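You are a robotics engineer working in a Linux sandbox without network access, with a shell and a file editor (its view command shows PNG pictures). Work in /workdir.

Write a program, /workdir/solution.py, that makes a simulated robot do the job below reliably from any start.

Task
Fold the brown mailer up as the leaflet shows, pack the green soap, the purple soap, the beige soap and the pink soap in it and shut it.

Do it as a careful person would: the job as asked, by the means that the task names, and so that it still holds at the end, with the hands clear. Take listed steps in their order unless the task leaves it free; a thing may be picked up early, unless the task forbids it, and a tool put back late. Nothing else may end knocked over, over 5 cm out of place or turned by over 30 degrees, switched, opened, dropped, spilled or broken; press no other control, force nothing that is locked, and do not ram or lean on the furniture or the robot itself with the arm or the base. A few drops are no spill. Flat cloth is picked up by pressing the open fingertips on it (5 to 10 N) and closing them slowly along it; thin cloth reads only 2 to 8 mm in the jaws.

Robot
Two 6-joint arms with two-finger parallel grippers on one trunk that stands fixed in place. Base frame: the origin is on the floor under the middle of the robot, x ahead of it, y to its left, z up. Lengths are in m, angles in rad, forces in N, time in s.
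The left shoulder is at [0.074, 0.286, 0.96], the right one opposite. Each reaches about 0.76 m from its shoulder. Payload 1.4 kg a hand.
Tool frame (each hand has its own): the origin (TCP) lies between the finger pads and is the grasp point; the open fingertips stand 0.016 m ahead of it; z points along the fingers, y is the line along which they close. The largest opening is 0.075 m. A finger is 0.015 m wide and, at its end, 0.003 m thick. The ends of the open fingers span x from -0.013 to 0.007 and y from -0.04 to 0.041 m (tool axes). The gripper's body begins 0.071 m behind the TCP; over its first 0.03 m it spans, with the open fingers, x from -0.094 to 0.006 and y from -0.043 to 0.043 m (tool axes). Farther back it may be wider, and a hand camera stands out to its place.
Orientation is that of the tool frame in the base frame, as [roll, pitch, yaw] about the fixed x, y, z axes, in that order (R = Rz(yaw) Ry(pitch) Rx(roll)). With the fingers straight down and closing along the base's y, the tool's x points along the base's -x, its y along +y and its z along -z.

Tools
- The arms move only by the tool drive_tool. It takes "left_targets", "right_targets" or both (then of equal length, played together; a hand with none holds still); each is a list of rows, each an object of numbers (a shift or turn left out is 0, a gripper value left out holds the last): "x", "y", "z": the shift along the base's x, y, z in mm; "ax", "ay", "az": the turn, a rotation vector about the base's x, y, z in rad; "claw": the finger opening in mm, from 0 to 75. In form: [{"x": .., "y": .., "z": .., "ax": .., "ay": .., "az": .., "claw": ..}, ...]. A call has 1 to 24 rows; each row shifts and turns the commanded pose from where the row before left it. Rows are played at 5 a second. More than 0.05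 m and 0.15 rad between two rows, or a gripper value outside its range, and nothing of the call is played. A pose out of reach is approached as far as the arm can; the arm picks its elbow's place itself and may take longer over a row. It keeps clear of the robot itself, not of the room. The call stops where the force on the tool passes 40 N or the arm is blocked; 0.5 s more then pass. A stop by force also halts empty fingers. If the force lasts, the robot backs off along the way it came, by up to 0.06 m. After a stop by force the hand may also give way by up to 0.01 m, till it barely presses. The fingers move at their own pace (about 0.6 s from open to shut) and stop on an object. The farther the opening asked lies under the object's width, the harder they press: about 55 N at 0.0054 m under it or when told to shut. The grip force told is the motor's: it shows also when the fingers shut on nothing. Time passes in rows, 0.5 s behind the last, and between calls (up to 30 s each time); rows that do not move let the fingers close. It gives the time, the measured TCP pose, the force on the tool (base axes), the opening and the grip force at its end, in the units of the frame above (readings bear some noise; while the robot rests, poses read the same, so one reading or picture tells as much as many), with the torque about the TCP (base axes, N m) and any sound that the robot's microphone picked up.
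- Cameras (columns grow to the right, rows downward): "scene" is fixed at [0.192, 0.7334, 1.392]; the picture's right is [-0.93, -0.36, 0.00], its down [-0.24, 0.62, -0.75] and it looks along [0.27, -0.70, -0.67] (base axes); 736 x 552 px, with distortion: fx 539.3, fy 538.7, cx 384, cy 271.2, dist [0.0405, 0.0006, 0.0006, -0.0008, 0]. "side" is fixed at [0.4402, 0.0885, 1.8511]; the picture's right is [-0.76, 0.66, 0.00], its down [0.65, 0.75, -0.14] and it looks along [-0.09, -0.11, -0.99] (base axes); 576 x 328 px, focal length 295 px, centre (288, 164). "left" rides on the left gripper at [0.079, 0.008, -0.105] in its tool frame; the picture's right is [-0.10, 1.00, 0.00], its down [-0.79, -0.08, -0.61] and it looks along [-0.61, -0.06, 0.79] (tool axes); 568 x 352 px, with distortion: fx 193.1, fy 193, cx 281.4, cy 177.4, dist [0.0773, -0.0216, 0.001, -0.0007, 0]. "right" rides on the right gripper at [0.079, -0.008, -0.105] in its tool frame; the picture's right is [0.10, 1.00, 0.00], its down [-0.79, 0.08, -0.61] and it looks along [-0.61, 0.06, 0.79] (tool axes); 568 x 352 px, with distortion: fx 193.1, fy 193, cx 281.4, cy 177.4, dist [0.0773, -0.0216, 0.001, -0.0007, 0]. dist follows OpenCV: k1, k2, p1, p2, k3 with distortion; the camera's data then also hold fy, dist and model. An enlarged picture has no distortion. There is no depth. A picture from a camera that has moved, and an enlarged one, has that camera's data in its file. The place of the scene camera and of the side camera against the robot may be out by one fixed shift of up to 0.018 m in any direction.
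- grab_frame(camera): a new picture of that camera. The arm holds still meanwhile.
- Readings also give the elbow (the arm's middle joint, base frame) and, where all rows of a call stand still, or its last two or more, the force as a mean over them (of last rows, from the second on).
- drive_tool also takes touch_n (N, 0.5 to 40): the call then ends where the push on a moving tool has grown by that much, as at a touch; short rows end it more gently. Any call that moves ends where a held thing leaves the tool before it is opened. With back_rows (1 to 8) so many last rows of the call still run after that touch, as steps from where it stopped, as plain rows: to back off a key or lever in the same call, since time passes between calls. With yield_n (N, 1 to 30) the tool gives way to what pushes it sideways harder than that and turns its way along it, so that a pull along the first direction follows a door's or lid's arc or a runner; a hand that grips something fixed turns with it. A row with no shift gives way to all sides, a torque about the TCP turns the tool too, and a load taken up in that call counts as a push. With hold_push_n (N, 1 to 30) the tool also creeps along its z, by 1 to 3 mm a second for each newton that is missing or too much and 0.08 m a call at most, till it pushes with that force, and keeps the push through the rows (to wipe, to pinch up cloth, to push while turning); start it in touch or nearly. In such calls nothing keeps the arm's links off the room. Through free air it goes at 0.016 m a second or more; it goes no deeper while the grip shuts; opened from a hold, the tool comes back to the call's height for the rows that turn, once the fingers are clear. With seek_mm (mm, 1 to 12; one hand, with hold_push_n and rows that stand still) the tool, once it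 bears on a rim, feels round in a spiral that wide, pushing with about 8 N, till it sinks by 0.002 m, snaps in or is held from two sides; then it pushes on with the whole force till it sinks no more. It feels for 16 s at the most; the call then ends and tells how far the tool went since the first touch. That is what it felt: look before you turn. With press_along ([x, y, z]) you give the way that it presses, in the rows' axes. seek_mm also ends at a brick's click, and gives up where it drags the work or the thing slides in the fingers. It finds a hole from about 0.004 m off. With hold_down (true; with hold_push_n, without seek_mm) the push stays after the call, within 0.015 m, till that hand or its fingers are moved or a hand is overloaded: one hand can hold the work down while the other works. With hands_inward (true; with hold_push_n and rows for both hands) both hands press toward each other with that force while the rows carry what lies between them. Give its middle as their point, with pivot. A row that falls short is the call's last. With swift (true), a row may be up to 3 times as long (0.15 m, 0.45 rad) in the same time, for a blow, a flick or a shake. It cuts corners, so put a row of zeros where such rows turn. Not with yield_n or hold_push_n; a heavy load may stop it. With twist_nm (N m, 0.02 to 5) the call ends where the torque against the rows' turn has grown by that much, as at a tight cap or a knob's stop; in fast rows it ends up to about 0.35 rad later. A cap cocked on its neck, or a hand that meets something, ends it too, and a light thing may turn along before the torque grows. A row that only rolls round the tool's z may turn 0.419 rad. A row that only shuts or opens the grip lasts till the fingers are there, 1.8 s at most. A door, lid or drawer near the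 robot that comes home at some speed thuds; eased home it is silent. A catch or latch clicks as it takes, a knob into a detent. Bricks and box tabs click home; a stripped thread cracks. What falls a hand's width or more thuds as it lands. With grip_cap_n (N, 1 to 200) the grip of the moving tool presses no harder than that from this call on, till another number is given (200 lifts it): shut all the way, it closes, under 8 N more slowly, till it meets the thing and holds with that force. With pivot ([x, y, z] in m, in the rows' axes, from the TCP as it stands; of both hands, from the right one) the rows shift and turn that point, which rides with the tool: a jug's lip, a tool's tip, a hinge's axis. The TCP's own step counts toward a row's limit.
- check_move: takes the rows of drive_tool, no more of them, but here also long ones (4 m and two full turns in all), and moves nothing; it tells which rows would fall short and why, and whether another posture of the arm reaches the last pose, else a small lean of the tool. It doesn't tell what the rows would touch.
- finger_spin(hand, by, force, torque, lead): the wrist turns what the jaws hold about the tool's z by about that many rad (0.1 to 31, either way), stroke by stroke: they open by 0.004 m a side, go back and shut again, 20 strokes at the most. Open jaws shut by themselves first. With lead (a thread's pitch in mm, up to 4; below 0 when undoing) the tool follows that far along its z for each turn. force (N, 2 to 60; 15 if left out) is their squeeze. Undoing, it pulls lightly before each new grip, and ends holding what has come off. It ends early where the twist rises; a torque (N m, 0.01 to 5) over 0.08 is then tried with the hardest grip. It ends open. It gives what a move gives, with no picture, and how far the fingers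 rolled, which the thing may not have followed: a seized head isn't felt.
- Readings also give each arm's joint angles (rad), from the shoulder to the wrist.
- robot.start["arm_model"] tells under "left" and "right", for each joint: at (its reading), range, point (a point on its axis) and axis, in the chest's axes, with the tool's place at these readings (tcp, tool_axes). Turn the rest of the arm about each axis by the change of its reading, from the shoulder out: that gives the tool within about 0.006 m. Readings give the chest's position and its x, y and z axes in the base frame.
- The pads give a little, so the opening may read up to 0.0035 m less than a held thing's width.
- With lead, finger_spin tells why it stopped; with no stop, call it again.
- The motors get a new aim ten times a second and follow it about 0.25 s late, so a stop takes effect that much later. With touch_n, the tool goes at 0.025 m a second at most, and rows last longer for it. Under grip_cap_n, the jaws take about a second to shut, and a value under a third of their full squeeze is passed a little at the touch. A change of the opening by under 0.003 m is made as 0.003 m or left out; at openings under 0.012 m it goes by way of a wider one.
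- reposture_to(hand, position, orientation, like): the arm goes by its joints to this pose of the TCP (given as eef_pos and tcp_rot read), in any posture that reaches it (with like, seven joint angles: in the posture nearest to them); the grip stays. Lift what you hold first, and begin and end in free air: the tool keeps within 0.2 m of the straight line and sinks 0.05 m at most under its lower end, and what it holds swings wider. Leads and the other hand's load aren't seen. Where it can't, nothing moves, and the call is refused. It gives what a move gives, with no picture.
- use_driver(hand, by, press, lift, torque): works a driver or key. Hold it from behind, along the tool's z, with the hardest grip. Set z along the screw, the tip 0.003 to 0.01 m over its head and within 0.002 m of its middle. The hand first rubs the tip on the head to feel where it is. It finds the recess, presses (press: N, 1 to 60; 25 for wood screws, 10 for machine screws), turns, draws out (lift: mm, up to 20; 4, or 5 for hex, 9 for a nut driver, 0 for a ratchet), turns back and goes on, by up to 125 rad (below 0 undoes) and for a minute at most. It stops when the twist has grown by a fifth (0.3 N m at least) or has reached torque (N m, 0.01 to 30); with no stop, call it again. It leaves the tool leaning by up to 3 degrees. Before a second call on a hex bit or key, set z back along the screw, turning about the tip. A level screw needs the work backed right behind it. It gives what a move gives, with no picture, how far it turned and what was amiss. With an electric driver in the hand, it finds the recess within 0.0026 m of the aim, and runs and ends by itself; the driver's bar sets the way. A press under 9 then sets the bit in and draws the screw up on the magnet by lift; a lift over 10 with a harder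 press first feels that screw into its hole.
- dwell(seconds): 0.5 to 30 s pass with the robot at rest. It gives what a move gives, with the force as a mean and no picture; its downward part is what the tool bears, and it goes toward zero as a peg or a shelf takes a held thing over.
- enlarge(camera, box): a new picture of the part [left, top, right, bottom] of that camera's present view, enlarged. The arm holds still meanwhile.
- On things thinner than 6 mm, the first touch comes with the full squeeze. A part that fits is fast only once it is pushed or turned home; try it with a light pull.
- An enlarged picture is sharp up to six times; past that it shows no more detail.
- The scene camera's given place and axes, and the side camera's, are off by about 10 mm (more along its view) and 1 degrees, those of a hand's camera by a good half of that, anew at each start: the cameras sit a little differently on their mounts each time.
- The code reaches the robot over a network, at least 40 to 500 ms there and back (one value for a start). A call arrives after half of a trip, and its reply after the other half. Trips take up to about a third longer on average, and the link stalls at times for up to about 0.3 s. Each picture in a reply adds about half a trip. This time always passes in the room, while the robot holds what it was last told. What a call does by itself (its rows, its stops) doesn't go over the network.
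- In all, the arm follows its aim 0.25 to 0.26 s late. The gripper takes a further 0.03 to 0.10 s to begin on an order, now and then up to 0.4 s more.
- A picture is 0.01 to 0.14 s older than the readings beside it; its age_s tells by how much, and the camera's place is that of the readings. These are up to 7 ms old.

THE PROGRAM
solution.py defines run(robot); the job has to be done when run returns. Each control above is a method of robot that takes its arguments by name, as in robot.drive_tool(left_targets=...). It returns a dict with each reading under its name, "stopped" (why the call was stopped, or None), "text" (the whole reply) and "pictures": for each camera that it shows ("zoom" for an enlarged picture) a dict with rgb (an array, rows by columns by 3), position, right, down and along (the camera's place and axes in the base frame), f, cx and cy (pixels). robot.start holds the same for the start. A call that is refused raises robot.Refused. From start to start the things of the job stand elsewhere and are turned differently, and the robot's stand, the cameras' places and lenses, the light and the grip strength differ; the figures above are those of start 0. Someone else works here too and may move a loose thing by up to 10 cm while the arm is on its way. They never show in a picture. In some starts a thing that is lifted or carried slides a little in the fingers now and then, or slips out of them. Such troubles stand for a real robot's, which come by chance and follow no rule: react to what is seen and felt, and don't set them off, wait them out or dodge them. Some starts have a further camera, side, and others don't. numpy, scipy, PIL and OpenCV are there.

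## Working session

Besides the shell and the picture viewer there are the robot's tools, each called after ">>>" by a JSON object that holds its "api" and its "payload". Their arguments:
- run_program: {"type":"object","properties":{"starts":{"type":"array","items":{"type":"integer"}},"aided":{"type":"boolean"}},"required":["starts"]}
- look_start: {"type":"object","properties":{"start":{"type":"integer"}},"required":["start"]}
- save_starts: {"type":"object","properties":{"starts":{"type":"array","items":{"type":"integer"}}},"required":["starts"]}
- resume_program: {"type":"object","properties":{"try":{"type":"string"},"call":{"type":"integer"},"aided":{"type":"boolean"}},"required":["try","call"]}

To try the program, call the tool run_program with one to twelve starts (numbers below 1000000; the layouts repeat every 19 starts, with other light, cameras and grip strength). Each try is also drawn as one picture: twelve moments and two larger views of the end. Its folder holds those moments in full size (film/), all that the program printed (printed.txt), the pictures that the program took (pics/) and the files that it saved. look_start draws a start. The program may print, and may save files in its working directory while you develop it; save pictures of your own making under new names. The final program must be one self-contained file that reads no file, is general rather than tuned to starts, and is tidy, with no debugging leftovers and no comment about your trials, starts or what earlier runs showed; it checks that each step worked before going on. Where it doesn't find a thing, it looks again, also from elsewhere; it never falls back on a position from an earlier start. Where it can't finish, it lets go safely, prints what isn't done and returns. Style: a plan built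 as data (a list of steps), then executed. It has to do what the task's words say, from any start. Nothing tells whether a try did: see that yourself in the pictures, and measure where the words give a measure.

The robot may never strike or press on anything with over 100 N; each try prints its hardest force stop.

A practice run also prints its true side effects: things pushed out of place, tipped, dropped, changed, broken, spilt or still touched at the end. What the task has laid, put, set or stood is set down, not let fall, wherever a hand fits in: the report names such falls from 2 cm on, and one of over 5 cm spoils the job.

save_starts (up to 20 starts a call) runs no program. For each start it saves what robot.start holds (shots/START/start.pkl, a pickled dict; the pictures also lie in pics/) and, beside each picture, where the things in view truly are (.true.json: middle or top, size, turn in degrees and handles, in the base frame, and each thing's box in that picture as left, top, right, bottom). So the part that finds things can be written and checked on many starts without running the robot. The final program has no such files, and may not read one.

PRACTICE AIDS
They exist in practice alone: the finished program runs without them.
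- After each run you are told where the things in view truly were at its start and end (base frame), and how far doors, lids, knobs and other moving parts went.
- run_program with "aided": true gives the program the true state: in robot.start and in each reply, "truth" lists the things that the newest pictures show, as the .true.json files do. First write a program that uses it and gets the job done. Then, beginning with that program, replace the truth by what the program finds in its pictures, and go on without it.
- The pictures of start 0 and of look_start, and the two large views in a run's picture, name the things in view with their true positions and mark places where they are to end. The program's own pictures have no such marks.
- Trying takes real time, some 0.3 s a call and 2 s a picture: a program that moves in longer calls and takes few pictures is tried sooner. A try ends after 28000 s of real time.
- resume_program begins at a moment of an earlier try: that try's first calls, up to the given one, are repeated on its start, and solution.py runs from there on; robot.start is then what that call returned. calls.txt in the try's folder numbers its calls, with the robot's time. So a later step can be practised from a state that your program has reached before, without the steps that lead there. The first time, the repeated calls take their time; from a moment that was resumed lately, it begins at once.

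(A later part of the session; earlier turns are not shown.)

```bash
cd /workdir && cat dev/track.py dev/table.py
```

```text
# ---------------------------------------------------------------- finding the cameras, the hands and the mailer

def edge_search(image, uv, normals, reach, blur, hidden=None):
    """Along each normal, within reach pixels: where the image falls most steeply, and by how much."""
    most = np.ceil(np.max(reach)) + 1
    steps = np.arange(-most, most + 0.1, 0.5 if most < 10 else 1)
    grid = uv[:, None] + steps[:, None] * normals[:, None]
    fall = -np.gradient(sample(cv2.GaussianBlur(image, (0, 0), blur), grid), steps, axis=1) * (blur + 0.6)
    away = steps / np.reshape(reach, (-1, 1))
    fall *= np.where(np.abs(away) <= 1, 1 - 0.4 * away ** 2, 0)
    if hidden is not None:
        fall *= sample(hidden, grid) < 0.1
    return peak(fall, steps)


def picture_normals(view, camera, points, tangents, outward):
    """The points' pixels, and there the unit normals of their edges, on the outward side."""
    uv = view.project(points, camera)
    along = view.project(points + tangents * MM, camera) - uv
    normals = unit(along[:, ::-1] * [1, -1])
    return uv, normals * np.sign((normals * (view.project(points + outward * MM, camera) - uv)).sum(1))[:, None]


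def find_mount(nominal, shots):
    """The hand camera's pose in its tool frame, from the fingers' outlines in pictures at several openings."""
    z = np.r_[np.linspace(-36, 10, 24), 15]
    is_tip = np.tile(z > 14, 2)
    side, z = np.repeat([1, -1], len(z)), np.tile(z, 2)
    thickness = np.interp(z, PAD_Z, PAD_THICKNESS) * np.where(is_tip, 0.5, 1)
    mount, spread = nominal, np.array([0.005, 0.005, 0.01, 0.008, 0.008, 0.008])
    for reach in (22, 14, 8, 5, 4, 3, 3):
        seen = []
        for view, opening in shots:
            points = np.column_stack([6 + 0 * z, side * (opening / MM / 2 + thickness), z]) * MM
            slope = (np.interp(z + 1, PAD_Z, PAD_THICKNESS) - thickness) * side
            uv, normals = picture_normals(view, mount, points, np.column_stack([0 * z, slope, 1 + 0 * z]), side[:, None] * EY)
            normals[is_tip] = unit(uv[is_tip] - view.project(points[is_tip] - [0, 0, 2 * MM], mount))
            darkness = -np.minimum(view.rgb.max(2), 2 * np.median(view.rgb[-25:, 200:360].max(2)) + 60)
            offset, strength = edge_search(darkness, uv, normals, np.where(is_tip, 2 * reach, reach), 0.7)
            good = (strength > 6) & (~is_tip | (reach < 10))
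            seen.append((view, points[good], (uv + offset[:, None] * normals)[good], normals[good] * (1 + is_tip[good, None])))

        def misfit(d):
            off = [((view.project(p, nudge(nominal, d)) - uv) * n).sum(1) / (0.12 * reach) for view, p, uv, n in seen]
            return np.concatenate(off + [d / spread])
        begin = np.r_[(inv(nominal) @ mount)[:3, 3], rotvec((inv(nominal) @ mount)[:3, :3])]
        fit = least_squares(misfit, begin, loss="soft_l1" if reach > 6 else "cauchy", x_scale=0.003)
        mount = nudge(nominal, fit.x)
    return mount, np.sum(np.abs(fit.fun[:-6]) < 2.5) / len(z) / len(shots)


def tints(rgb):
    """For each pixel, how warm and how green its colour is, whatever its brightness."""
    sharp, soft = (np.log(cv2.GaussianBlur(rgb, (0, 0), blur) + 8) for blur in (0.7, 1.3))
    return np.dstack([sharp[..., 0] - sharp[..., 2], soft @ np.float32([-0.5, 1, -0.5])])


class Sight:
    """A hand camera's picture, sorted into card, other things, and what the robot itself may hide."""

    def __init__(self, arm, view, other):
        self.arm, self.q, self.view, self.tints = arm, arm.q + arm.give(arm.q, arm.order), view, tints(view.rgb)
        self.brown = view.rgb[..., 0] - view.rgb[..., 2]
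        self.hidden = np.ones_like(self.brown)
        self.hidden[3:-3, 3:-3] = 0
        own = np.vstack([shape(arm.opening).skin, apply(arm.load.held @ frame(rot(-EZ * arm.load.turn)), SOAP_SKIN) if arm.load else NOTHING])
        points = np.vstack([apply(arm.pose(), own[own[:, 2] > -0.095]), arm_cloud(other, other.pose()[None], other.opening)])
        local = apply(inv(self.camera()), points)
        for uv, depth in zip(view.pixels(local), local[:, 2]):
            if depth > 0.02:
                cv2.circle(self.hidden, (round(uv[0]), round(uv[1])), round(2 + 0.008 * view.focal[0] / depth), 1, -1)
        self.card_tint = self.warmest() if arm.card_tint is None else arm.card_tint
        warmer, greener = np.moveaxis(self.tints - np.float32(self.card_tint), -1, 0)
        self.card = np.clip(1.5 + warmer / 0.28, 0, 1) * (np.abs(greener) < 0.11)

    def warmest(self):
        """The tint of the warm patches on the table, before it is known where the card lies."""
        tint, seen = from_above(self, self.tints)
        tint = tint[seen & (np.abs(MAP[..., :2] - (0.45, 0.15)) < (0.25, 0.4)).all(-1)]
        return np.median(tint[tint[:, 0] >= min(np.quantile(tint[:, 0], 0.2) + 0.33, tint[:, 0].max())], 0)

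    def camera(self, errors=None):
        return self.arm.placed(self.q, errors) @ self.arm.mount

    def silhouette(self, frames, scale, camera=None):
        """The part of the picture, at this scale, that the mailer would fill."""
        local = inv(self.camera() if camera is None else camera) @ frames
        T = local[BLANK.rim_owner]
        points = turned(T[:, :3, :3], BLANK.rim) + T[:, :3, 3]
        mask = np.zeros((self.view.size[::-1] * scale).astype(int), np.uint8)
        for face in (-HALF_CARD, HALF_CARD) if scale > 1 else (0,):
            p = points + face * T[:, :3, 2]
            uv = np.round(((self.view.pixels(p) + 0.5) * scale - 0.5) * 16).astype(np.int32)
            for rim, ahead in zip(np.split(uv, BLANK.rim_ends), np.split(p[:, 2] > 0.015, BLANK.rim_ends)):
                if ahead.sum() > 2:
                    cv2.fillPoly(mask, [rim[ahead]], 1, shift=4)
        return mask

    def gains(self, frames):
        """At half the scale, what it speaks for a model that it covers each pixel."""
        _, blobs = cv2.connectedComponents((self.card > 0.5).astype(np.uint8))
        own = np.isin(blobs, blobs[self.silhouette(frames, 1) > 0])
        gain = (self.card * (1 + 0.8 * own) - 1) * (1 - self.hidden)
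        return 4 * cv2.resize(gain.astype(np.float32), None, fx=0.5, fy=0.5, interpolation=cv2.INTER_AREA)


class Tracker:
    """A Kalman filter over the errors of both arms, the mailer's place and its folds, fed with its silhouettes."""

    MAILER, PLACE, FOLDS = slice(2 * ERRORS, None), slice(2 * ERRORS, 2 * ERRORS + 3), slice(2 * ERRORS + 3, None)

    def __init__(self, arms):
        self.arms = arms
        self.state = np.r_[ERROR_MEAN, ERROR_MEAN, np.zeros(3 + len(BLANK.names))]
        self.cov = np.diag(np.r_[ERROR_SPREAD, ERROR_SPREAD, 0.03, 0.03, 0.1, np.zeros(len(BLANK.names))] ** 2)
        self.slots = {hand: np.arange(ERRORS) + i * ERRORS for i, hand in enumerate(HANDS)}
        self.last = {hand: arm.q for hand, arm in arms.items()}
        self.locked = np.arange(len(BLANK.names)) == 0
        self.adopt(self.state)

    def adopt(self, state):
        self.state, self.place, self.folds = state, state[self.PLACE], state[self.FOLDS]
        for hand, arm in self.arms.items():
            arm.errors = state[self.slots[hand][0]:self.slots[hand][-1] + 1]

    def box(self):
        return on_table(*self.place)

    def frames(self, folds=None):
        return BLANK.frames(self.box(), self.folds if folds is None else folds)

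    def doubt(self, slid=0, creases=(), by=8 * DEG):
        """Allow for the mailer having slid and turned, and for these creases having changed."""
        spread = np.zeros(len(self.state))
        spread[self.PLACE] = slid, slid, 10 * slid
        spread[self.FOLDS][list(creases)] = by
        spread[self.FOLDS][self.locked] = 0
        self.cov = self.cov + np.diag(spread ** 2)

    def lock(self, creases, angles):
        """These creases can't move any more."""
        self.folds[creases], self.locked[creases] = angles, True
        slots = self.FOLDS.start + np.array(creases)
        self.cov[slots], self.cov[:, slots] = 0, 0

    def age(self, arm):
        """What was left over of an arm's error fades as its posture changes."""
        kept = np.exp(-0.05 - norm(arm.q - self.last[arm.hand]) / 0.6)
        slots, self.last[arm.hand] = self.slots[arm.hand][LEFTOVER], arm.q
        self.state[slots] *= kept
        self.cov[slots] *= kept
        self.cov[:, slots] *= kept
        self.cov[slots, slots] += (1 - kept ** 2) * ERROR_SPREAD[LEFTOVER] ** 2

    def search(self, sights, creases):
        """Shift the mailer and swing these creases till it covers the card in the pictures; gives how well it does.
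        What is far from what was expected needs the more evidence, the surer that was."""
        expected, spread = self.state[self.MAILER].copy(), np.sqrt(np.abs(np.diag(self.cov)[self.MAILER]))
        spread = np.maximum(spread, np.r_[5 * MM, 5 * MM, np.full(len(spread) - 2, 2 * DEG)])
        seen = [(sight, sight.camera(), sight.gains(self.frames())) for sight in sights]

        def worth(x):
            frames = BLANK.frames(on_table(*x[:3]), x[3:])
            covered = sum(gain[sight.silhouette(frames, 0.5, camera) > 0].sum() for sight, camera, gain in seen)
            return covered - 45 * np.log1p(((x - expected) / spread) ** 2).sum()
        best, most = expected, worth(expected)
        for step, swings in ((16, ()), (6, np.arange(0, 170, 14)), (3, (-8, -4, 4, 8)), (1.5, (-3, 3))):
            for i in [0, 1, 2, 0, 1] + [3 + crease for crease in creases if not self.locked[crease]]:
                values = best[i] + step * np.array([-3, -2, -1, 1, 2, 3]) * (MM if i < 2 else 0.5 * DEG)
                if i > 2:
                    values = np.array(swings) * DEG + best[i] * (step < 6)
                for value in values:
                    tried = np.where(np.arange(len(best)) == i, value, best)
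                    if (found := worth(tried)) > most:
                        best, most = tried, found
        jumps = np.r_[np.zeros(2 * ERRORS), np.minimum(np.abs(best - expected), 3 * spread)]
        self.state[self.MAILER], self.cov = best, self.cov + np.diag(jumps ** 2)
        return most

    def outline(self, sight):
        """The mailer's outline as the camera should see it: pixels, normals, and how each moves with the state."""
        arm, view, camera, frames = sight.arm, sight.view, sight.camera(), self.frames()
        own = np.tile(np.nonzero(~BLANK.at_root)[0], 2)
        owner = BLANK.owner[own]
        R = frames[owner, :3, :3]
        points, along = turned(R, BLANK.points[own]) + frames[owner, :3, 3], turned(R, np.cross(BLANK.normals[own], EZ))
        aside = np.cross(along, unit(camera[:3, 3] - points)) * np.repeat([1, -1], len(own) // 2)[:, None]
        broadside, aside = norm(aside), unit(aside)
        faces = R[:, :, 2] * np.sign((R[:, :, 2] * aside).sum(1))[:, None]
        points = points + HALF_CARD * np.where((BLANK.beyond[own] < 0)[:, None], faces, aside)
        uv, normals = picture_normals(view, camera, points, along, aside)
        mask = sight.silhouette(frames, 2).astype(np.float32)
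        keep = view.holds(uv) & (sample(sight.hidden, uv) < 0.1) & (broadside > 0.35)
        for beyond in (0.9, 2, 3.5):
            keep &= sample(mask, 2 * (uv + beyond * normals) + 0.5) < 0.5
        points, uv, normals, owner = points[keep], uv[keep], normals[keep], owner[keep]
        slope = np.column_stack([((view.project(points + 1e-5 * e, camera) - uv) * normals).sum(1) / 1e-5 for e in np.eye(3)])
        lines = np.hstack([slope, np.cross(points, slope)])
        H = np.zeros((len(points), len(self.state)))
        for slot, change in zip(self.slots[arm.hand], np.eye(ERRORS) * 1e-5):
            motion = sight.camera(arm.errors + change) @ inv(camera)
            H[:, slot] = -lines @ np.r_[motion[:3, 3], rotvec(motion[:3, :3])] / 1e-5
        H[:, self.PLACE] = np.column_stack([slope[:, :2], lines @ np.r_[np.cross(frames[0, :3, 3], EZ), EZ]])
        hinges, ways = BLANK.hinges(frames)
        H[:, self.FOLDS] = lines @ np.hstack([np.cross(hinges, ways), ways]).T * BLANK.carries.T[owner]
        return uv, normals, H

    def fit(self, sights):
        """Suit the state to the outlines in the pictures; gives the share of them that is found where it should be."""
        prior, prior_cov = self.state.copy(), self.cov
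        for most in (20, 12, 8, 5, 3, 3):
            rows = []
            for sight in sights:
                uv, normals, H = self.outline(sight)
                if len(uv):
                    reach = np.minimum(most, 3 + 3 * np.sqrt(np.abs(((H @ prior_cov) * H).sum(1))))
                    image = sight.brown if most < 5 else 20 * sight.card
                    offset, strength = edge_search(image, uv, normals, reach, 0.7 + most / 30, sight.hidden)
                    inner, outer = (sample(sight.card, uv + (offset + k)[:, None] * normals) for k in (-1.5, 3))
                    rows.append((H, offset, reach, (strength > 2.5) & (inner > 0.3) & (outer < 0.5)))
            if not rows:
                return 0.5
            H, offset, reach, found = map(np.concatenate, zip(*rows))
            wanted, change, noise = offset + H @ (self.state - prior), self.state - prior, 0.2 + reach / 8
            for slack in (3, 2, 1, 1):
                weights = found / (1 + ((wanted - H @ change) / noise / slack) ** 2) ** 2 / (3 * noise) ** 2
                cov = np.linalg.solve(np.eye(len(prior)) + prior_cov @ (H.T * weights) @ H, prior_cov)
                change = cov @ (H.T * weights) @ wanted
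            self.adopt(prior + change)
        self.cov = (cov + cov.T) / 2
        return (np.sum(found & (np.abs(wanted - H @ change) < 1.3)) + 5) / (len(found) + 10)

    def update(self, sights, creases=()):
        """Take in pictures, after these creases may have swung; tells whether the mailer was made out in them."""
        for sight in sights:
            self.age(sight.arm)
        state, cov = self.state.copy(), self.cov
        self.search(sights, creases)
        self.share = self.fit(sights)
        if self.share < 0.7:
            self.adopt(state)
            self.cov = cov
            return False
        for sight in sights:
            inside = cv2.erode(sight.silhouette(self.frames(), 1), np.ones((5, 5))) > sight.hidden
            if sight.arm.card_tint is None and inside.sum() > 500:
                sight.arm.card_tint = np.median(sight.tints[inside], 0)
        return True


# ---------------------------------------------------------------- finding the things on the table

MAP_CELL = 5 * MM
MAP = np.stack(np.meshgrid(np.arange(0.05, 0.95, MAP_CELL), np.arange(-0.6, 0.75, MAP_CELL), [TABLE], indexing="ij"), -1)[:, :, 0]
LEAFLET = np.array([0.08, 0.21])
SOAP = np.array([52, 40, 20]) * MM
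SOAP_BAND, ON_TRAY = 28 * MM, TABLE + 14 * MM
WHITE, TRAY_TINT = np.array([-0.37, 0]), np.array([-0.07, 0.12])
SOAP_TINTS = {"green soap": (0.18, 0.38), "purple soap": (-0.25, -0.29), "beige soap": (0.25, 0), "pink soap": (0.37, -0.27)}
PALENESS = (0.45, 0.2)
ANYWHERE, NEARBY, IN_HAND = np.array([[16, 16, 0, 0, 0, 900], [8, 8, 3, 0, 0, 100], [2, 7, 7, 200, 30, 30]]) * 1e-3


def box_skin(size, pitch):
    """Points on a box's faces, and the faces' normals there."""
    ticks = [(np.arange(count) + 0.5) / count - 0.5 for count in np.round(size / pitch).astype(int)]
    faces = [(np.stack(np.meshgrid(*ticks[:i], [side / 2], *ticks[i + 1:]), -1).reshape(-1, 3) * size, side * np.eye(3)[i])
             for i in range(3) for side in (1, -1)]
    return np.vstack([points for points, _ in faces]), np.vstack([normal + 0 * points for points, normal in faces])


SOAP_SKIN, SOAP_NORMALS = box_skin(SOAP, 4 * MM)


def from_above(sight, image):
    """A picture as it would lie on the table, and which cells of that map are in view."""
    uv = sight.view.project(MAP.reshape(-1, 3), sight.camera()).reshape(*MAP.shape[:2], 2)
    return sample(image, uv), sample(sight.hidden, uv) < 0.1


def largest(mask):
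    """The cells of the convex hull round the mask's largest patch."""
    count, patches, stats, _ = cv2.connectedComponentsWithStats(cv2.morphologyEx(mask.astype(np.uint8), cv2.MORPH_OPEN, np.ones((2, 2))))
    hull = np.zeros(mask.shape, np.uint8)
    if count > 1:
        cells = np.argwhere(patches == 1 + stats[1:, cv2.CC_STAT_AREA].argmax())
        cv2.fillConvexPoly(hull, cv2.convexHull(np.int32(cells[:, ::-1])), 1)
    return hull > 0


def fence(area, heights):
    """Points along the rim of an area of the map, at these heights above the table."""
    rim = thinned(MAP[area & ~ndimage.binary_erosion(area)], 8 * MM)
    return np.vstack([rim + height * EZ for height in heights])


def best_cover(gain, inside, yaws):
    """The place (x, y, yaw) at which a shape, told by the points inside it, covers most gain on the map."""
    around = np.stack(np.meshgrid(*[np.arange(-56, 57) * MAP_CELL] * 2, [0], indexing="ij"), -1)[:, :, 0]
    found = []
    for yaw in yaws:
        covered = cv2.filter2D(np.float32(gain), -1, np.float32(inside(around @ rot(EZ * yaw))), borderType=cv2.BORDER_CONSTANT)
        found.append((covered.max(), *MAP.reshape(-1, 3)[covered.argmax(), :2], yaw))
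    return max(found)[1:]


def find_blank(sights):
    gain = sum((2 * card - 1) * seen for card, seen in (from_above(sight, sight.card) for sight in sights))
    return best_cover(gain, lambda points: BLANK.panel_at(points) >= 0, np.arange(-270, 90, 4) * DEG)


def find_leaflet(sights, edge):
    """The area that the leaflet stands on, from the straight line at which the table turns white."""
    gain = 0
    for light, seen in (from_above(sight, np.log(sight.view.rgb + 8)) for sight in sights):
        rise = (np.roll(light, -1, 0) - np.roll(light, 1, 0)).min(-1)
        gain += np.clip(rise, 0, 0.2) * ndimage.binary_erosion(seen) * (np.abs(MAP[..., 0] - edge - 0.42) < 0.13)
    foot = best_cover(gain, lambda points: (np.abs(points[..., :2]) < (5 * MM, LEAFLET[1])).all(-1), np.arange(-36, 37, 2) * DEG)
    return (np.abs(apply(inv(on_table(*foot)), MAP)[..., :2] - (LEAFLET[0], 0)) < LEAFLET + (0, 0.01)).all(-1)


def find_tray(sights):
    views = [from_above(sight, coloured(sight, TRAY_TINT)) for sight in sights]
    return largest(np.any([(green > 0.6) & seen for green, seen in views], 0))


def coloured(sight, tint, least=0.37):
    """How far each pixel has at least this share of the tint, which is reckoned from white."""
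    way = unit(tint)
    along, aside = np.moveaxis((sight.tints - sight.card_tint - WHITE) @ [[way[0], -way[1]], [way[1], way[0]]], -1, 0)
    return np.float32(np.clip(0.5 + np.minimum((along / norm(tint) - least) / 0.2, (0.05 + 0.35 * along - np.abs(aside)) / 0.04), 0, 1))


def fit_soap(sight, name, pose, spread):
    """The pose near this one in which the soap's coloured ends and white band suit the picture, and how well they do."""
    part = np.digitize(SOAP_SKIN[:, 0], [-SOAP_BAND / 2, SOAP_BAND / 2]) - 1
    for least in PALENESS:
        gain = (2 * coloured(sight, SOAP_TINTS[name], least) - 1) * (1 - sight.hidden)
        random, best = np.random.default_rng(0), np.zeros(6)
        for scale in (1, 0.6, 0.4, 0.25, 0.15, 0.1, 0.05):
            tried = best + random.normal(size=(int(100 + 400 * scale), 6)) * spread * scale
            tried[0] = best
            T = np.float32(inv(sight.camera()) @ pose @ frame(rot(tried[:, 3:]), tried[:, :3]))
            points = apply(T, SOAP_SKIN)
            area = np.maximum(-(apply(frame(T[:, :3, :3]), SOAP_NORMALS) * points).sum(-1), 0) / np.maximum(points[..., 2], 0.02) ** 3
            suits = area * sample(gain, sight.view.pixels(points)) * np.where(part, 1, -0.7)
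            i = np.argmax(suits.sum(1) / area.sum(1).mean() - 0.01 * ((tried / np.maximum(spread, 1e-9)) ** 2).sum(1))
            best = tried[i]
        one, band, other = np.bincount(part + 1, suits[i]) / np.maximum(np.bincount(part + 1, area[i]), 1e-9)
        if min(one, other) > 0.3 and band > -0.1:
            return nudge(pose, best), one + band + other + least
    return None, 0


def find_soap(sight, name, known):
    """The soap's pose by this picture, or None: where it was known to be, else at one of the patches of its colour."""
    if known is not None and (pose := fit_soap(sight, name, known, NEARBY)[0]) is not None:
        return pose
    patches = coloured(sight, SOAP_TINTS[name], 0.3) * (1 - sight.hidden) > 0.7
    _, _, stats, middles = cv2.connectedComponentsWithStats(np.uint8(patches))
    places = sight.view.on_level(middles, ON_TRAY, sight.camera())
    areas = stats[:, cv2.CC_STAT_AREA] * (norm(places - sight.camera()[:3, 3]) / sight.view.focal[0]) ** 2
    seeds = np.nonzero((areas > 1e-4) & (areas < 6e-3) & (norm(places - sight.camera()[:3, 3]) < 0.5))[0]
    found = [fit_soap(sight, name, frame(p=places[i]), ANYWHERE) for i in seeds[np.argsort(np.abs(np.log(areas[seeds] / 1e-3)))][:6]]
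    return max(found, key=lambda fit: fit[1], default=(None, 0))[0]
```

```bash
cd /workdir && cat dev/bench.py dev/pack.py
```

```text
# ---------------------------------------------------------------- choosing hands and postures

TURNS = np.array([rot(EZ * way) @ rot(EY * tilt) @ rot(EZ * roll) @ axes(-EZ, -EX)
                  for tilt in np.arange(0, 73, 12) * DEG
                  for way in np.arange(0, 360 if tilt else 1, 22.5) * DEG
                  for roll in np.arange(0, 360, 22.5) * DEG])
SIDE_OF = {"left": 1, "right": -1}
PARKED = {hand: frame(axes(-EZ, -EX), (0.3, 0.45 * side, 1.0)) for hand, side in SIDE_OF.items()}
LINE_OF_SIGHT, WATCH_OPENING = unit([-0.34, 0, 1]), 70 * MM
VIEWPOINTS = np.array([(0.25, 0.55, -0.8), (0.5, 0.4, -0.75), (0, 0.75, -0.65)])
TIP_MIDDLE = np.array([0.5, 0, 16]) * MM
GRIP_LEAVE, GRIP_OPENING, CARD_GRIP, HOLDING_PUSH = 42 * MM, 16 * MM, 200, 12


def finger_corners(depth):
    """Corners of the shut fingers, at their end and depth behind it, from the middle of their end."""
    return np.array([[x, side * (1.65 * MM + 0.176 * d), -d] for d in (0, depth)
                     for x in (5.5 * MM, -5.5 * MM - 0.92 * d) for side in (1, -1)])


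def finger_reach(turns, way, depth):
    """How far the last stretch of the shut fingers reaches along the way, beyond the middle of their end."""
    return (np.swapaxes(turns @ finger_corners(depth).T, -1, -2) * way[..., None, :]).sum(-1).max(-1)


def touching(turns, point, way, depth=0):
    """Tool poses whose shut fingers end at the point and reach just as far along the way as it lies."""
    return frame(turns, point - turns @ TIP_MIDDLE - way * finger_reach(turns, way, depth)[..., None])


def straddling(across, inward, most, step=5):
    """Turns of a hand that closes along across, with its fingers within an angle of inward."""
    return np.array([rot(across * lean) @ axes(inward, np.cross(across, inward) * flip)
                     for lean in np.arange(-most, most + 1, step) * DEG for flip in (1, -1)])


def backed(poses, distance):
    return shifted(poses, -distance * poses[..., :3, 2])


def without(cloud, points, radius=0.02):
    return cloud[cKDTree(np.reshape(points, (-1, 3))).query(cloud)[0] > radius]


class Stroke(NamedTuple):
    """A motion of one hand that can be made with the hand turned in many ways."""

    course: Callable    # turns -> the key poses, from the one that it waits in, and how well each turn suits
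    turns: np.ndarray
    scenes: list        # for each key pose, the points of the mailer that are to be kept clear of
    openings: list
    about: object = None
    press: float = 0    # how hard the hand bears down


class Job(NamedTuple):
    """Something to be done by the best of several strokes, while the other hand may have a job that holds the mailer."""

    strokes: list
    perform: Callable   # takes the choice
    hold: object = None


class Choice(NamedTuple):
    score: float
    arm: Arm
    stroke: Stroke
    turn: np.ndarray

    def poses(self):
        return np.array(self.stroke.course(self.turn)[0])

    def cloud(self):
        return arm_cloud(self.arm, self.poses(), self.stroke.openings)


class Way(NamedTuple):
    score: float
    job: Job
    work: Choice
    hold: Choice


class Bench(Driver):
    """Both arms at the table, with what is known of the things on it."""

    def __init__(self, robot):
        super().__init__(robot)
        self.tracker = Tracker(self.arms)
        self.fixed, self.tray, self.soaps, self.packed = NOTHING, None, dict.fromkeys(SOAP_TINTS), set()

    @property
    def things(self):
        """Points on all that is on the table besides the mailer and what is in it."""
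        loose = [apply(pose, SOAP_SKIN[::3]) for name, pose in self.soaps.items() if pose is not None and name not in self.packed]
        return np.vstack([self.fixed, *loose])

    def sight(self, arm):
        return Sight(arm, self.shoot(arm), self.other(arm))

    def look(self, arm):
        """Check on the mailer with one camera, shortly before that hand touches it."""
        sight = self.sight(arm)
        before = apply(inv(self.tracker.box()) @ arm.pose(), TIP)
        self.tracker.update([sight])
        if self.tracker.share < 0.35 or norm(apply(inv(self.tracker.box()) @ arm.pose(), TIP) - before) > 0.02:
            raise Trouble("the mailer isn't where it was")
        return sight

    def watching(self, target, way, distance):
        """The stroke that holds the hand's camera where it sees the target along this way."""
        cloud = self.mailer_cloud()

        def course(turns):
            rays = turns @ LINE_OF_SIGHT
            pose = frame(turns, target - distance * rays - turns @ MOUNTS["left"][:3, 3])
            room = cKDTree(cloud).query(apply(pose, TIP), distance_upper_bound=0.07)[0]
            return [pose] * 2, 12 * (rays @ way - 1) + 2 * (turns[..., 0] @ EZ) - 10 * distance + 2 - 9 * (room < 0.06)
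        return Stroke(course, TURNS, [cloud] * 2, [WATCH_OPENING] * 2)

    def watch(self, arms, target, way, distance=0.28):
        """Of these arms, take the one that gets there best to where it sees the target; gives that arm."""
        strokes = [self.watching(target, unit(way), distance + more) for more in (0, 0.06)]
        choice = max(filter(None, (self.best(arm, strokes) for arm in arms if not arm.load)), key=lambda choice: choice.score, default=None)
        if choice and norm(choice.poses()[0][:3, 3] - choice.arm.aim[:3, 3]) > 0.02:
            self.travel(choice.arm, choice.poses()[0], WATCH_OPENING)
        return choice.arm if choice else arms[0]

    def survey(self):
        """Let go of the mailer and look at it with both hands' cameras, from other sides if it isn't made out."""
        self.let_go()
        for way in VIEWPOINTS:
            cloud = self.mailer_cloud()
            middle = (cloud.min(0) + cloud.max(0)) / 2
            for arm in sorted(self.arms.values(), key=lambda arm: norm(arm.aim[:3, 3] - middle)):
                self.watch([arm], middle, way * [1, -SIDE_OF[arm.hand], 1])
            if self.tracker.update([self.sight(arm) for arm in self.arms.values()], range(len(BLANK.names))):
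                return
            self.tracker.doubt(10 * MM, range(len(BLANK.names)), 4 * DEG)
        raise Trouble("the mailer can't be made out")

    def mailer_cloud(self, folds=None):
        return BLANK.cloud(self.tracker.frames(folds))

    def swept(self, stroke):
        """Where the mailer's panels go in a stroke."""
        return np.vstack([NOTHING, without(thinned(np.vstack(stroke.scenes), 4 * MM), self.mailer_cloud(), 8 * MM)])

    def body(self, arm):
        return arm_cloud(arm, np.array([arm.pose(), arm.placed(arm.order)]), arm.opening)

    def best(self, arm, strokes, other=NOTHING):
        """The best way for this arm to make one of the strokes, clear of all things and the other arm's cloud."""
        found = None
        for stroke in strokes:
            poses, merit = stroke.course(stroke.turns)
            poses = np.array(poses)
            qs = arm.solve(poses)
            free = leeway(qs).min(0)
            score = merit + 2.5 * np.minimum(free, 0.3) - 0.1 * norm(qs[0] - arm.q)
            ranked = [i for i in np.argsort(-score) if free[i] > 0.07 and merit[i] > -5]
            clouds = [np.vstack([scene, self.things, other]) for scene in stroke.scenes]
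            for k in range(0, len(ranked), 64):
                some = np.array(ranked[k:k + 64])
                if found and score[some[0]] + 1.5 < found.score:
                    break
                told = arm.strained(poses[1:, some], -stroke.press * EZ)
                room = np.minimum(trunk_gap(apply(told, shape(stroke.openings[-1]).hull)).min((0, 2)) / (25 * MM), 2.5)
                for at, opening, cloud in zip(poses, stroke.openings, clouds):
                    if len(some):
                        room = np.minimum(room, clearance(arm, at[some], opening, cloud))
                        some, room = some[room >= 1], room[room >= 1]
                for i, total in zip(some, score[some] + room - 1):
                    if not found or total > found.score:
                        found = Choice(total, arm, stroke, stroke.turns[i])
        return found

    def way_to(self, arm, goal, opening):
        return route(arm, goal, min(opening, arm.claw), np.vstack([self.mailer_cloud(), self.things]), self.body(self.other(arm)))

    def travel(self, arm, goal, opening):
        """Take the hand to the goal through free air; the other hand makes way if it has to."""
        try:
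            way = self.way_to(arm, goal, opening)
        except Trouble:
            if self.other(arm).holds:
                raise
            self.park(self.other(arm))
            way = self.way_to(arm, goal, opening)
        arm.claw, before = min(opening, arm.claw), arm.q
        self.move(arm, way + way[-1:], pace=0.03, claws=[arm.claw] * len(way) + [opening])
        arm.learn_lags(before)

    def park(self, arm):
        self.move(arm, self.way_to(arm, PARKED[arm.hand], arm.claw), pace=0.035)

    def clear_for(self, choice):
        """Take the other hand away, if it is idle and near the stroke."""
        other, busy = self.other(choice.arm), np.vstack([choice.cloud(), self.swept(choice.stroke)])
        if not other.holds and clearance(other, other.pose()[None], other.claw, busy, False)[0] < 0.03:
            self.park(other)

    def arrive(self, choice):
        """Bring the hand to where its stroke begins, by what its camera sees there."""
        arm = choice.arm
        self.travel(arm, choice.poses()[0], choice.stroke.openings[0])
        self.look(arm)
        self.move(arm, choice.poses()[0], settle=1, within=2 * MM)
        arm.way_out = arm.aim

    def let_go(self):
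        """Take the hands that are at the card back to where they came from, the working one first."""
        for arm in sorted(self.arms.values(), key=lambda arm: arm.holds):
            if arm.way_out is not None:
                self.move(arm, arm.aim)
                self.set_claw(arm, max(arm.claw, GRIP_OPENING))
                self.leave(arm, arm.way_out)

    def leave(self, arm, poses, **options):
        self.move(arm, poses, **options)
        arm.way_out = arm.anchor = None
        self.tracker.doubt(2 * MM)

    def grasp(self, choice):
        """Close the hand on the card; the light mailer falls in with it."""
        arm = choice.arm
        self.arrive(choice)
        self.move(arm, choice.poses()[1], pace=0.008, settle=1)
        self.set_claw(arm, 0, grip_cap_n=CARD_GRIP)
        self.tracker.doubt(2 * MM)
        if not 0.6 * MM < arm.opening < 3.5 * MM:
            raise Trouble("the fingers missed the card")

    def plan(self, job):
        """The best hand and posture for the job and for its hold, or None."""
        pairs, holds = [], job.hold.strokes if job.hold else []
        for arm in self.arms.values():
            for stroke in job.strokes:
                work = self.best(arm, [stroke])
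                hold = work and holds and self.best(self.other(arm), holds, np.vstack([work.cloud(), self.swept(stroke)]))
                if work and holds and not hold:
                    fingers = shape(0).skin[shape(0).skin[:, 2] > -0.04]
                    hold = self.best(self.other(arm), holds, np.vstack([*apply(work.poses(), fingers), self.swept(stroke)]))
                    work = hold and self.best(arm, [stroke], hold.cloud())
                if work:
                    pairs.append(Way(work.score + (0.5 * hold.score if hold else 0), job, work, hold))
        return max(pairs, key=lambda way: way.score, default=None)

    def do(self, way):
        if way.hold:
            self.clear_for(way.hold)
            way.job.hold.perform(way.hold)
            way.hold.arm.anchor = apply(way.hold.arm.reading, TIP)
        self.clear_for(way.work)
        way.job.perform(way.work)


# ---------------------------------------------------------------- packing

class Slot(NamedTuple):
    """A soap's place in the mailer, where the fingertips lie on it (mm), and the leans that keep the hand off the lid."""

    place: tuple
    tips: tuple
    leans: tuple


class Load(NamedTuple):
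    """A soap in a hand; its poses are turned so that the fingers close along their x."""

    name: str
    turn: float
    held: np.ndarray
    origin: np.ndarray
    goal: np.ndarray    # where it is to lie, if not in the mailer


SLOTS = dict(zip(SOAP_TINTS, [Slot((x, 26, 11), (0, -11, 0), (39, 42)) for x in (-32, 32)]
                 + [Slot((x, -19, 11), (0, -5, -2), (21, 18, 24)) for x in (-32, 32)]))
SOAP_GRIP, SOAP_ROOM, SOAP_SQUEEZE, SOAP_LET_GO = 20, 14 * MM, 8 * MM, 6 * MM
SOAP_VIEWPOINTS = np.array([(0.3, 0, -0.9), (0.4, 0.6, -0.7), (0.4, -0.6, -0.7), (0.75, 0, -0.65)])


def span(turn):
    return np.abs(rot(EZ * turn) @ SOAP)[0]


class Packer(Folder):
    """The ways in which the hands find the soaps and put them in the mailer."""

    def note_soaps(self, sight, names):
        """Take these soaps' places from the picture; one that lies in the mailer is packed."""
        for name in names:
            self.soaps[name] = pose = find_soap(sight, name, self.soaps[name])
            if pose is not None and np.all(np.abs(apply(inv(self.tracker.box()), pose[:3, 3])[:2]) < (0.055, 0.04)):
                self.packed.add(name)

    def seek(self, name):
        """Look for the soap where it was last, then on the tray, in the mailer and between the two."""
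        box, tray, last = self.tracker.box(), MAP[self.tray].mean(0), self.soaps[name]
        for way in SOAP_VIEWPOINTS:
            for target in ([] if last is None else [last[:3, 3]]) + [tray, box[:3, 3], (tray + box[:3, 3]) / 2]:
                inside = norm(target - box[:3, 3]) < 0.07
                sight = self.sight(self.watch(list(self.arms.values()), target, way + inside * (0.6 * box[:3, 1] - EZ), 0.24))
                self.tracker.update([sight])
                self.note_soaps(sight, [name])
                if self.soaps[name] is not None:
                    return
        raise Trouble(f"the {name} is nowhere to be seen")

    def putting(self, name, goal, held):
        """Tool poses that take the soap, so held, from above its goal down onto it."""
        if goal is None:
            x, y, z = SLOTS[name].place
            way = self.tracker.box() @ frame(p=np.array([(x, -25, 80), (x, y - 6, z + 22), (x, y - 5, z + 4), (x, y, z)]) * MM)
        else:
            way = shifted(goal, np.outer([60, 22, 4, 0], EZ) * MM)
        return [pose @ inv(held) for pose in way]

    def moving(self, name, turn, tips, leans, goal=None):
        """The stroke that takes the soap, with the fingertips at this place on it, and sets it down."""
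        def course(turns):
            local = frame(turns, np.array(tips) * MM - turns @ TIP)
            taken = self.soaps[name] @ frame(rot(EZ * turn)) @ local
            return [shifted(taken, 0.055 * EZ), taken, *self.putting(name, goal, inv(local))], -turns[..., 2, 2]
        turns = np.array([rot(EX * lean * DEG) @ axes(-EZ, -EY) for lean in leans])
        scenes = [self.mailer_cloud()] * 3 + [NOTHING] * 3
        return Stroke(course, turns, scenes, [span(turn) + SOAP_ROOM] * 2 + [span(turn)] * 4, (turn, goal))

    def packings(self, name):
        return [self.moving(name, turn, *SLOTS[name][1:]) for turn in (0, np.pi)]

    def shiftings(self, name):
        """Strokes that lay the soap on the nearest free part of the tray, turned so that it can be packed from there."""
        others = [pose[:3, 3] for each, pose in self.soaps.items() if pose is not None and each != name] + [NOTHING[0]]
        free = without(MAP[ndimage.binary_erosion(self.tray, iterations=8)] * [1, 1, 0] + ON_TRAY * EZ, others, 0.07)
        if not len(free):
            return []
        place = free[np.argmin(norm(free - SHOULDER["right"]))]
        outward = np.arctan2(*(place - SHOULDER["right"])[1::-1]) - np.pi / 2
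        return [self.moving(name, turn * DEG, (0, 0, -2), range(0, 49, 6), frame(rot(EZ * (outward + aside * DEG)), place))
                for turn in (0, 90, 180, 270) for aside in ((55, -55) if turn % 180 else (0,))]

    def take(self, name):
        """Pick the soap up, in a grip that also suits the place where it is to go."""
        try:
            work, _ = self.plan(self.packings(name))
        except Trouble:
            work, _ = self.plan(self.shiftings(name))
        arm, (turn, goal) = work.arm, work.stroke.about
        self.clear_for(work)
        self.travel(arm, work.poses()[0], span(turn) + SOAP_ROOM)
        for _ in range(3):
            self.soaps[name], _ = fit_soap(self.sight(arm), name, self.soaps[name], NEARBY)
            if self.soaps[name] is None:
                raise Trouble(f"the {name} isn't where it was")
            off = norm(work.poses()[0][:3, 3] - arm.aim[:3, 3])
            self.move(arm, work.poses()[0], settle=1, within=2 * MM)
            if off < 8 * MM:
                break
        (above, taken), origin = work.poses()[:2], self.soaps[name] @ frame(rot(EZ * turn))
        self.move(arm, shifted(taken, 0.022 * EZ), pace=0.01, settle=1, within=2 * MM)
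        self.move(arm, taken, pace=0.008, settle=1)
        self.probe(arm, f'at soap miss{arm.miss() / MM}')
        for _ in range(2):
            self.set_claw(arm, span(turn) - SOAP_SQUEEZE, grip_cap_n=SOAP_GRIP)
        self.soaps[name] = None
        if abs(arm.opening + MM - span(turn)) > 4 * MM:
            self.move(arm, [taken, above], claws=span(turn) + SOAP_ROOM)
            raise Trouble(f"the fingers missed the {name}")
        arm.load = Load(name, turn, inv(taken) @ origin, origin, goal)
        self.move(arm, shifted(taken, 0.07 * EZ))

    def put(self, arm):
        """Carry the held soap to its goal, see how it sits in the fingers, and set it down."""
        name, turn, held, _, goal = arm.load
        self.travel(arm, self.putting(name, goal, held)[0], arm.claw)
        sight = self.look(arm) if goal is None else self.sight(arm)
        if arm.opening < span(turn) - 5 * MM:
            arm.load = None
            raise Trouble(f"the {name} has slipped out")
        sight.hidden[:], expected = 0, arm.pose() @ held
        seen, _ = fit_soap(sight, name, expected @ frame(rot(-EZ * turn)), IN_HAND)
        slid = 0 if seen is None else seen[:3, 3] - expected[:3, 3]
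        print('   slid', None if seen is None else (self.tracker.box()[:3, :3].T @ slid / MM, rotvec((inv(expected) @ seen)[:3, :3]) / DEG))
        poses = shifted(np.array(self.putting(name, goal, held)), -slid)
        self.move(arm, poses[0], settle=1, within=2 * MM)
        self.move(arm, poses[1], pace=0.01, settle=2, within=2 * MM)
        self.move(arm, poses[2:], [0 * EZ, -3 * EZ], pace=0.005)
        self.probe(arm, f'put miss{arm.miss() / MM}')
        if arm.miss()[2] > 9 * MM:
            self.move(arm, poses[1::-1])
            raise Trouble(f"something is in the way of the {name}")
        self.set_claw(arm, span(turn) + SOAP_LET_GO)
        arm.load, self.soaps[name] = None, shifted(poses[-1], slid) @ held @ frame(rot(-EZ * turn))
        self.move(arm, poses[1::-1])
        self.tracker.doubt(3 * MM)

    def pack(self, name):
        """Take the soap a step on its way into the mailer, and see where it lies then."""
        if not any(arm.load for arm in self.arms.values()):
            if self.soaps[name] is None:
                return self.seek(name)
            self.take(name)
        self.put(next(arm for arm in self.arms.values() if arm.load))
        self.seek(name)
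```

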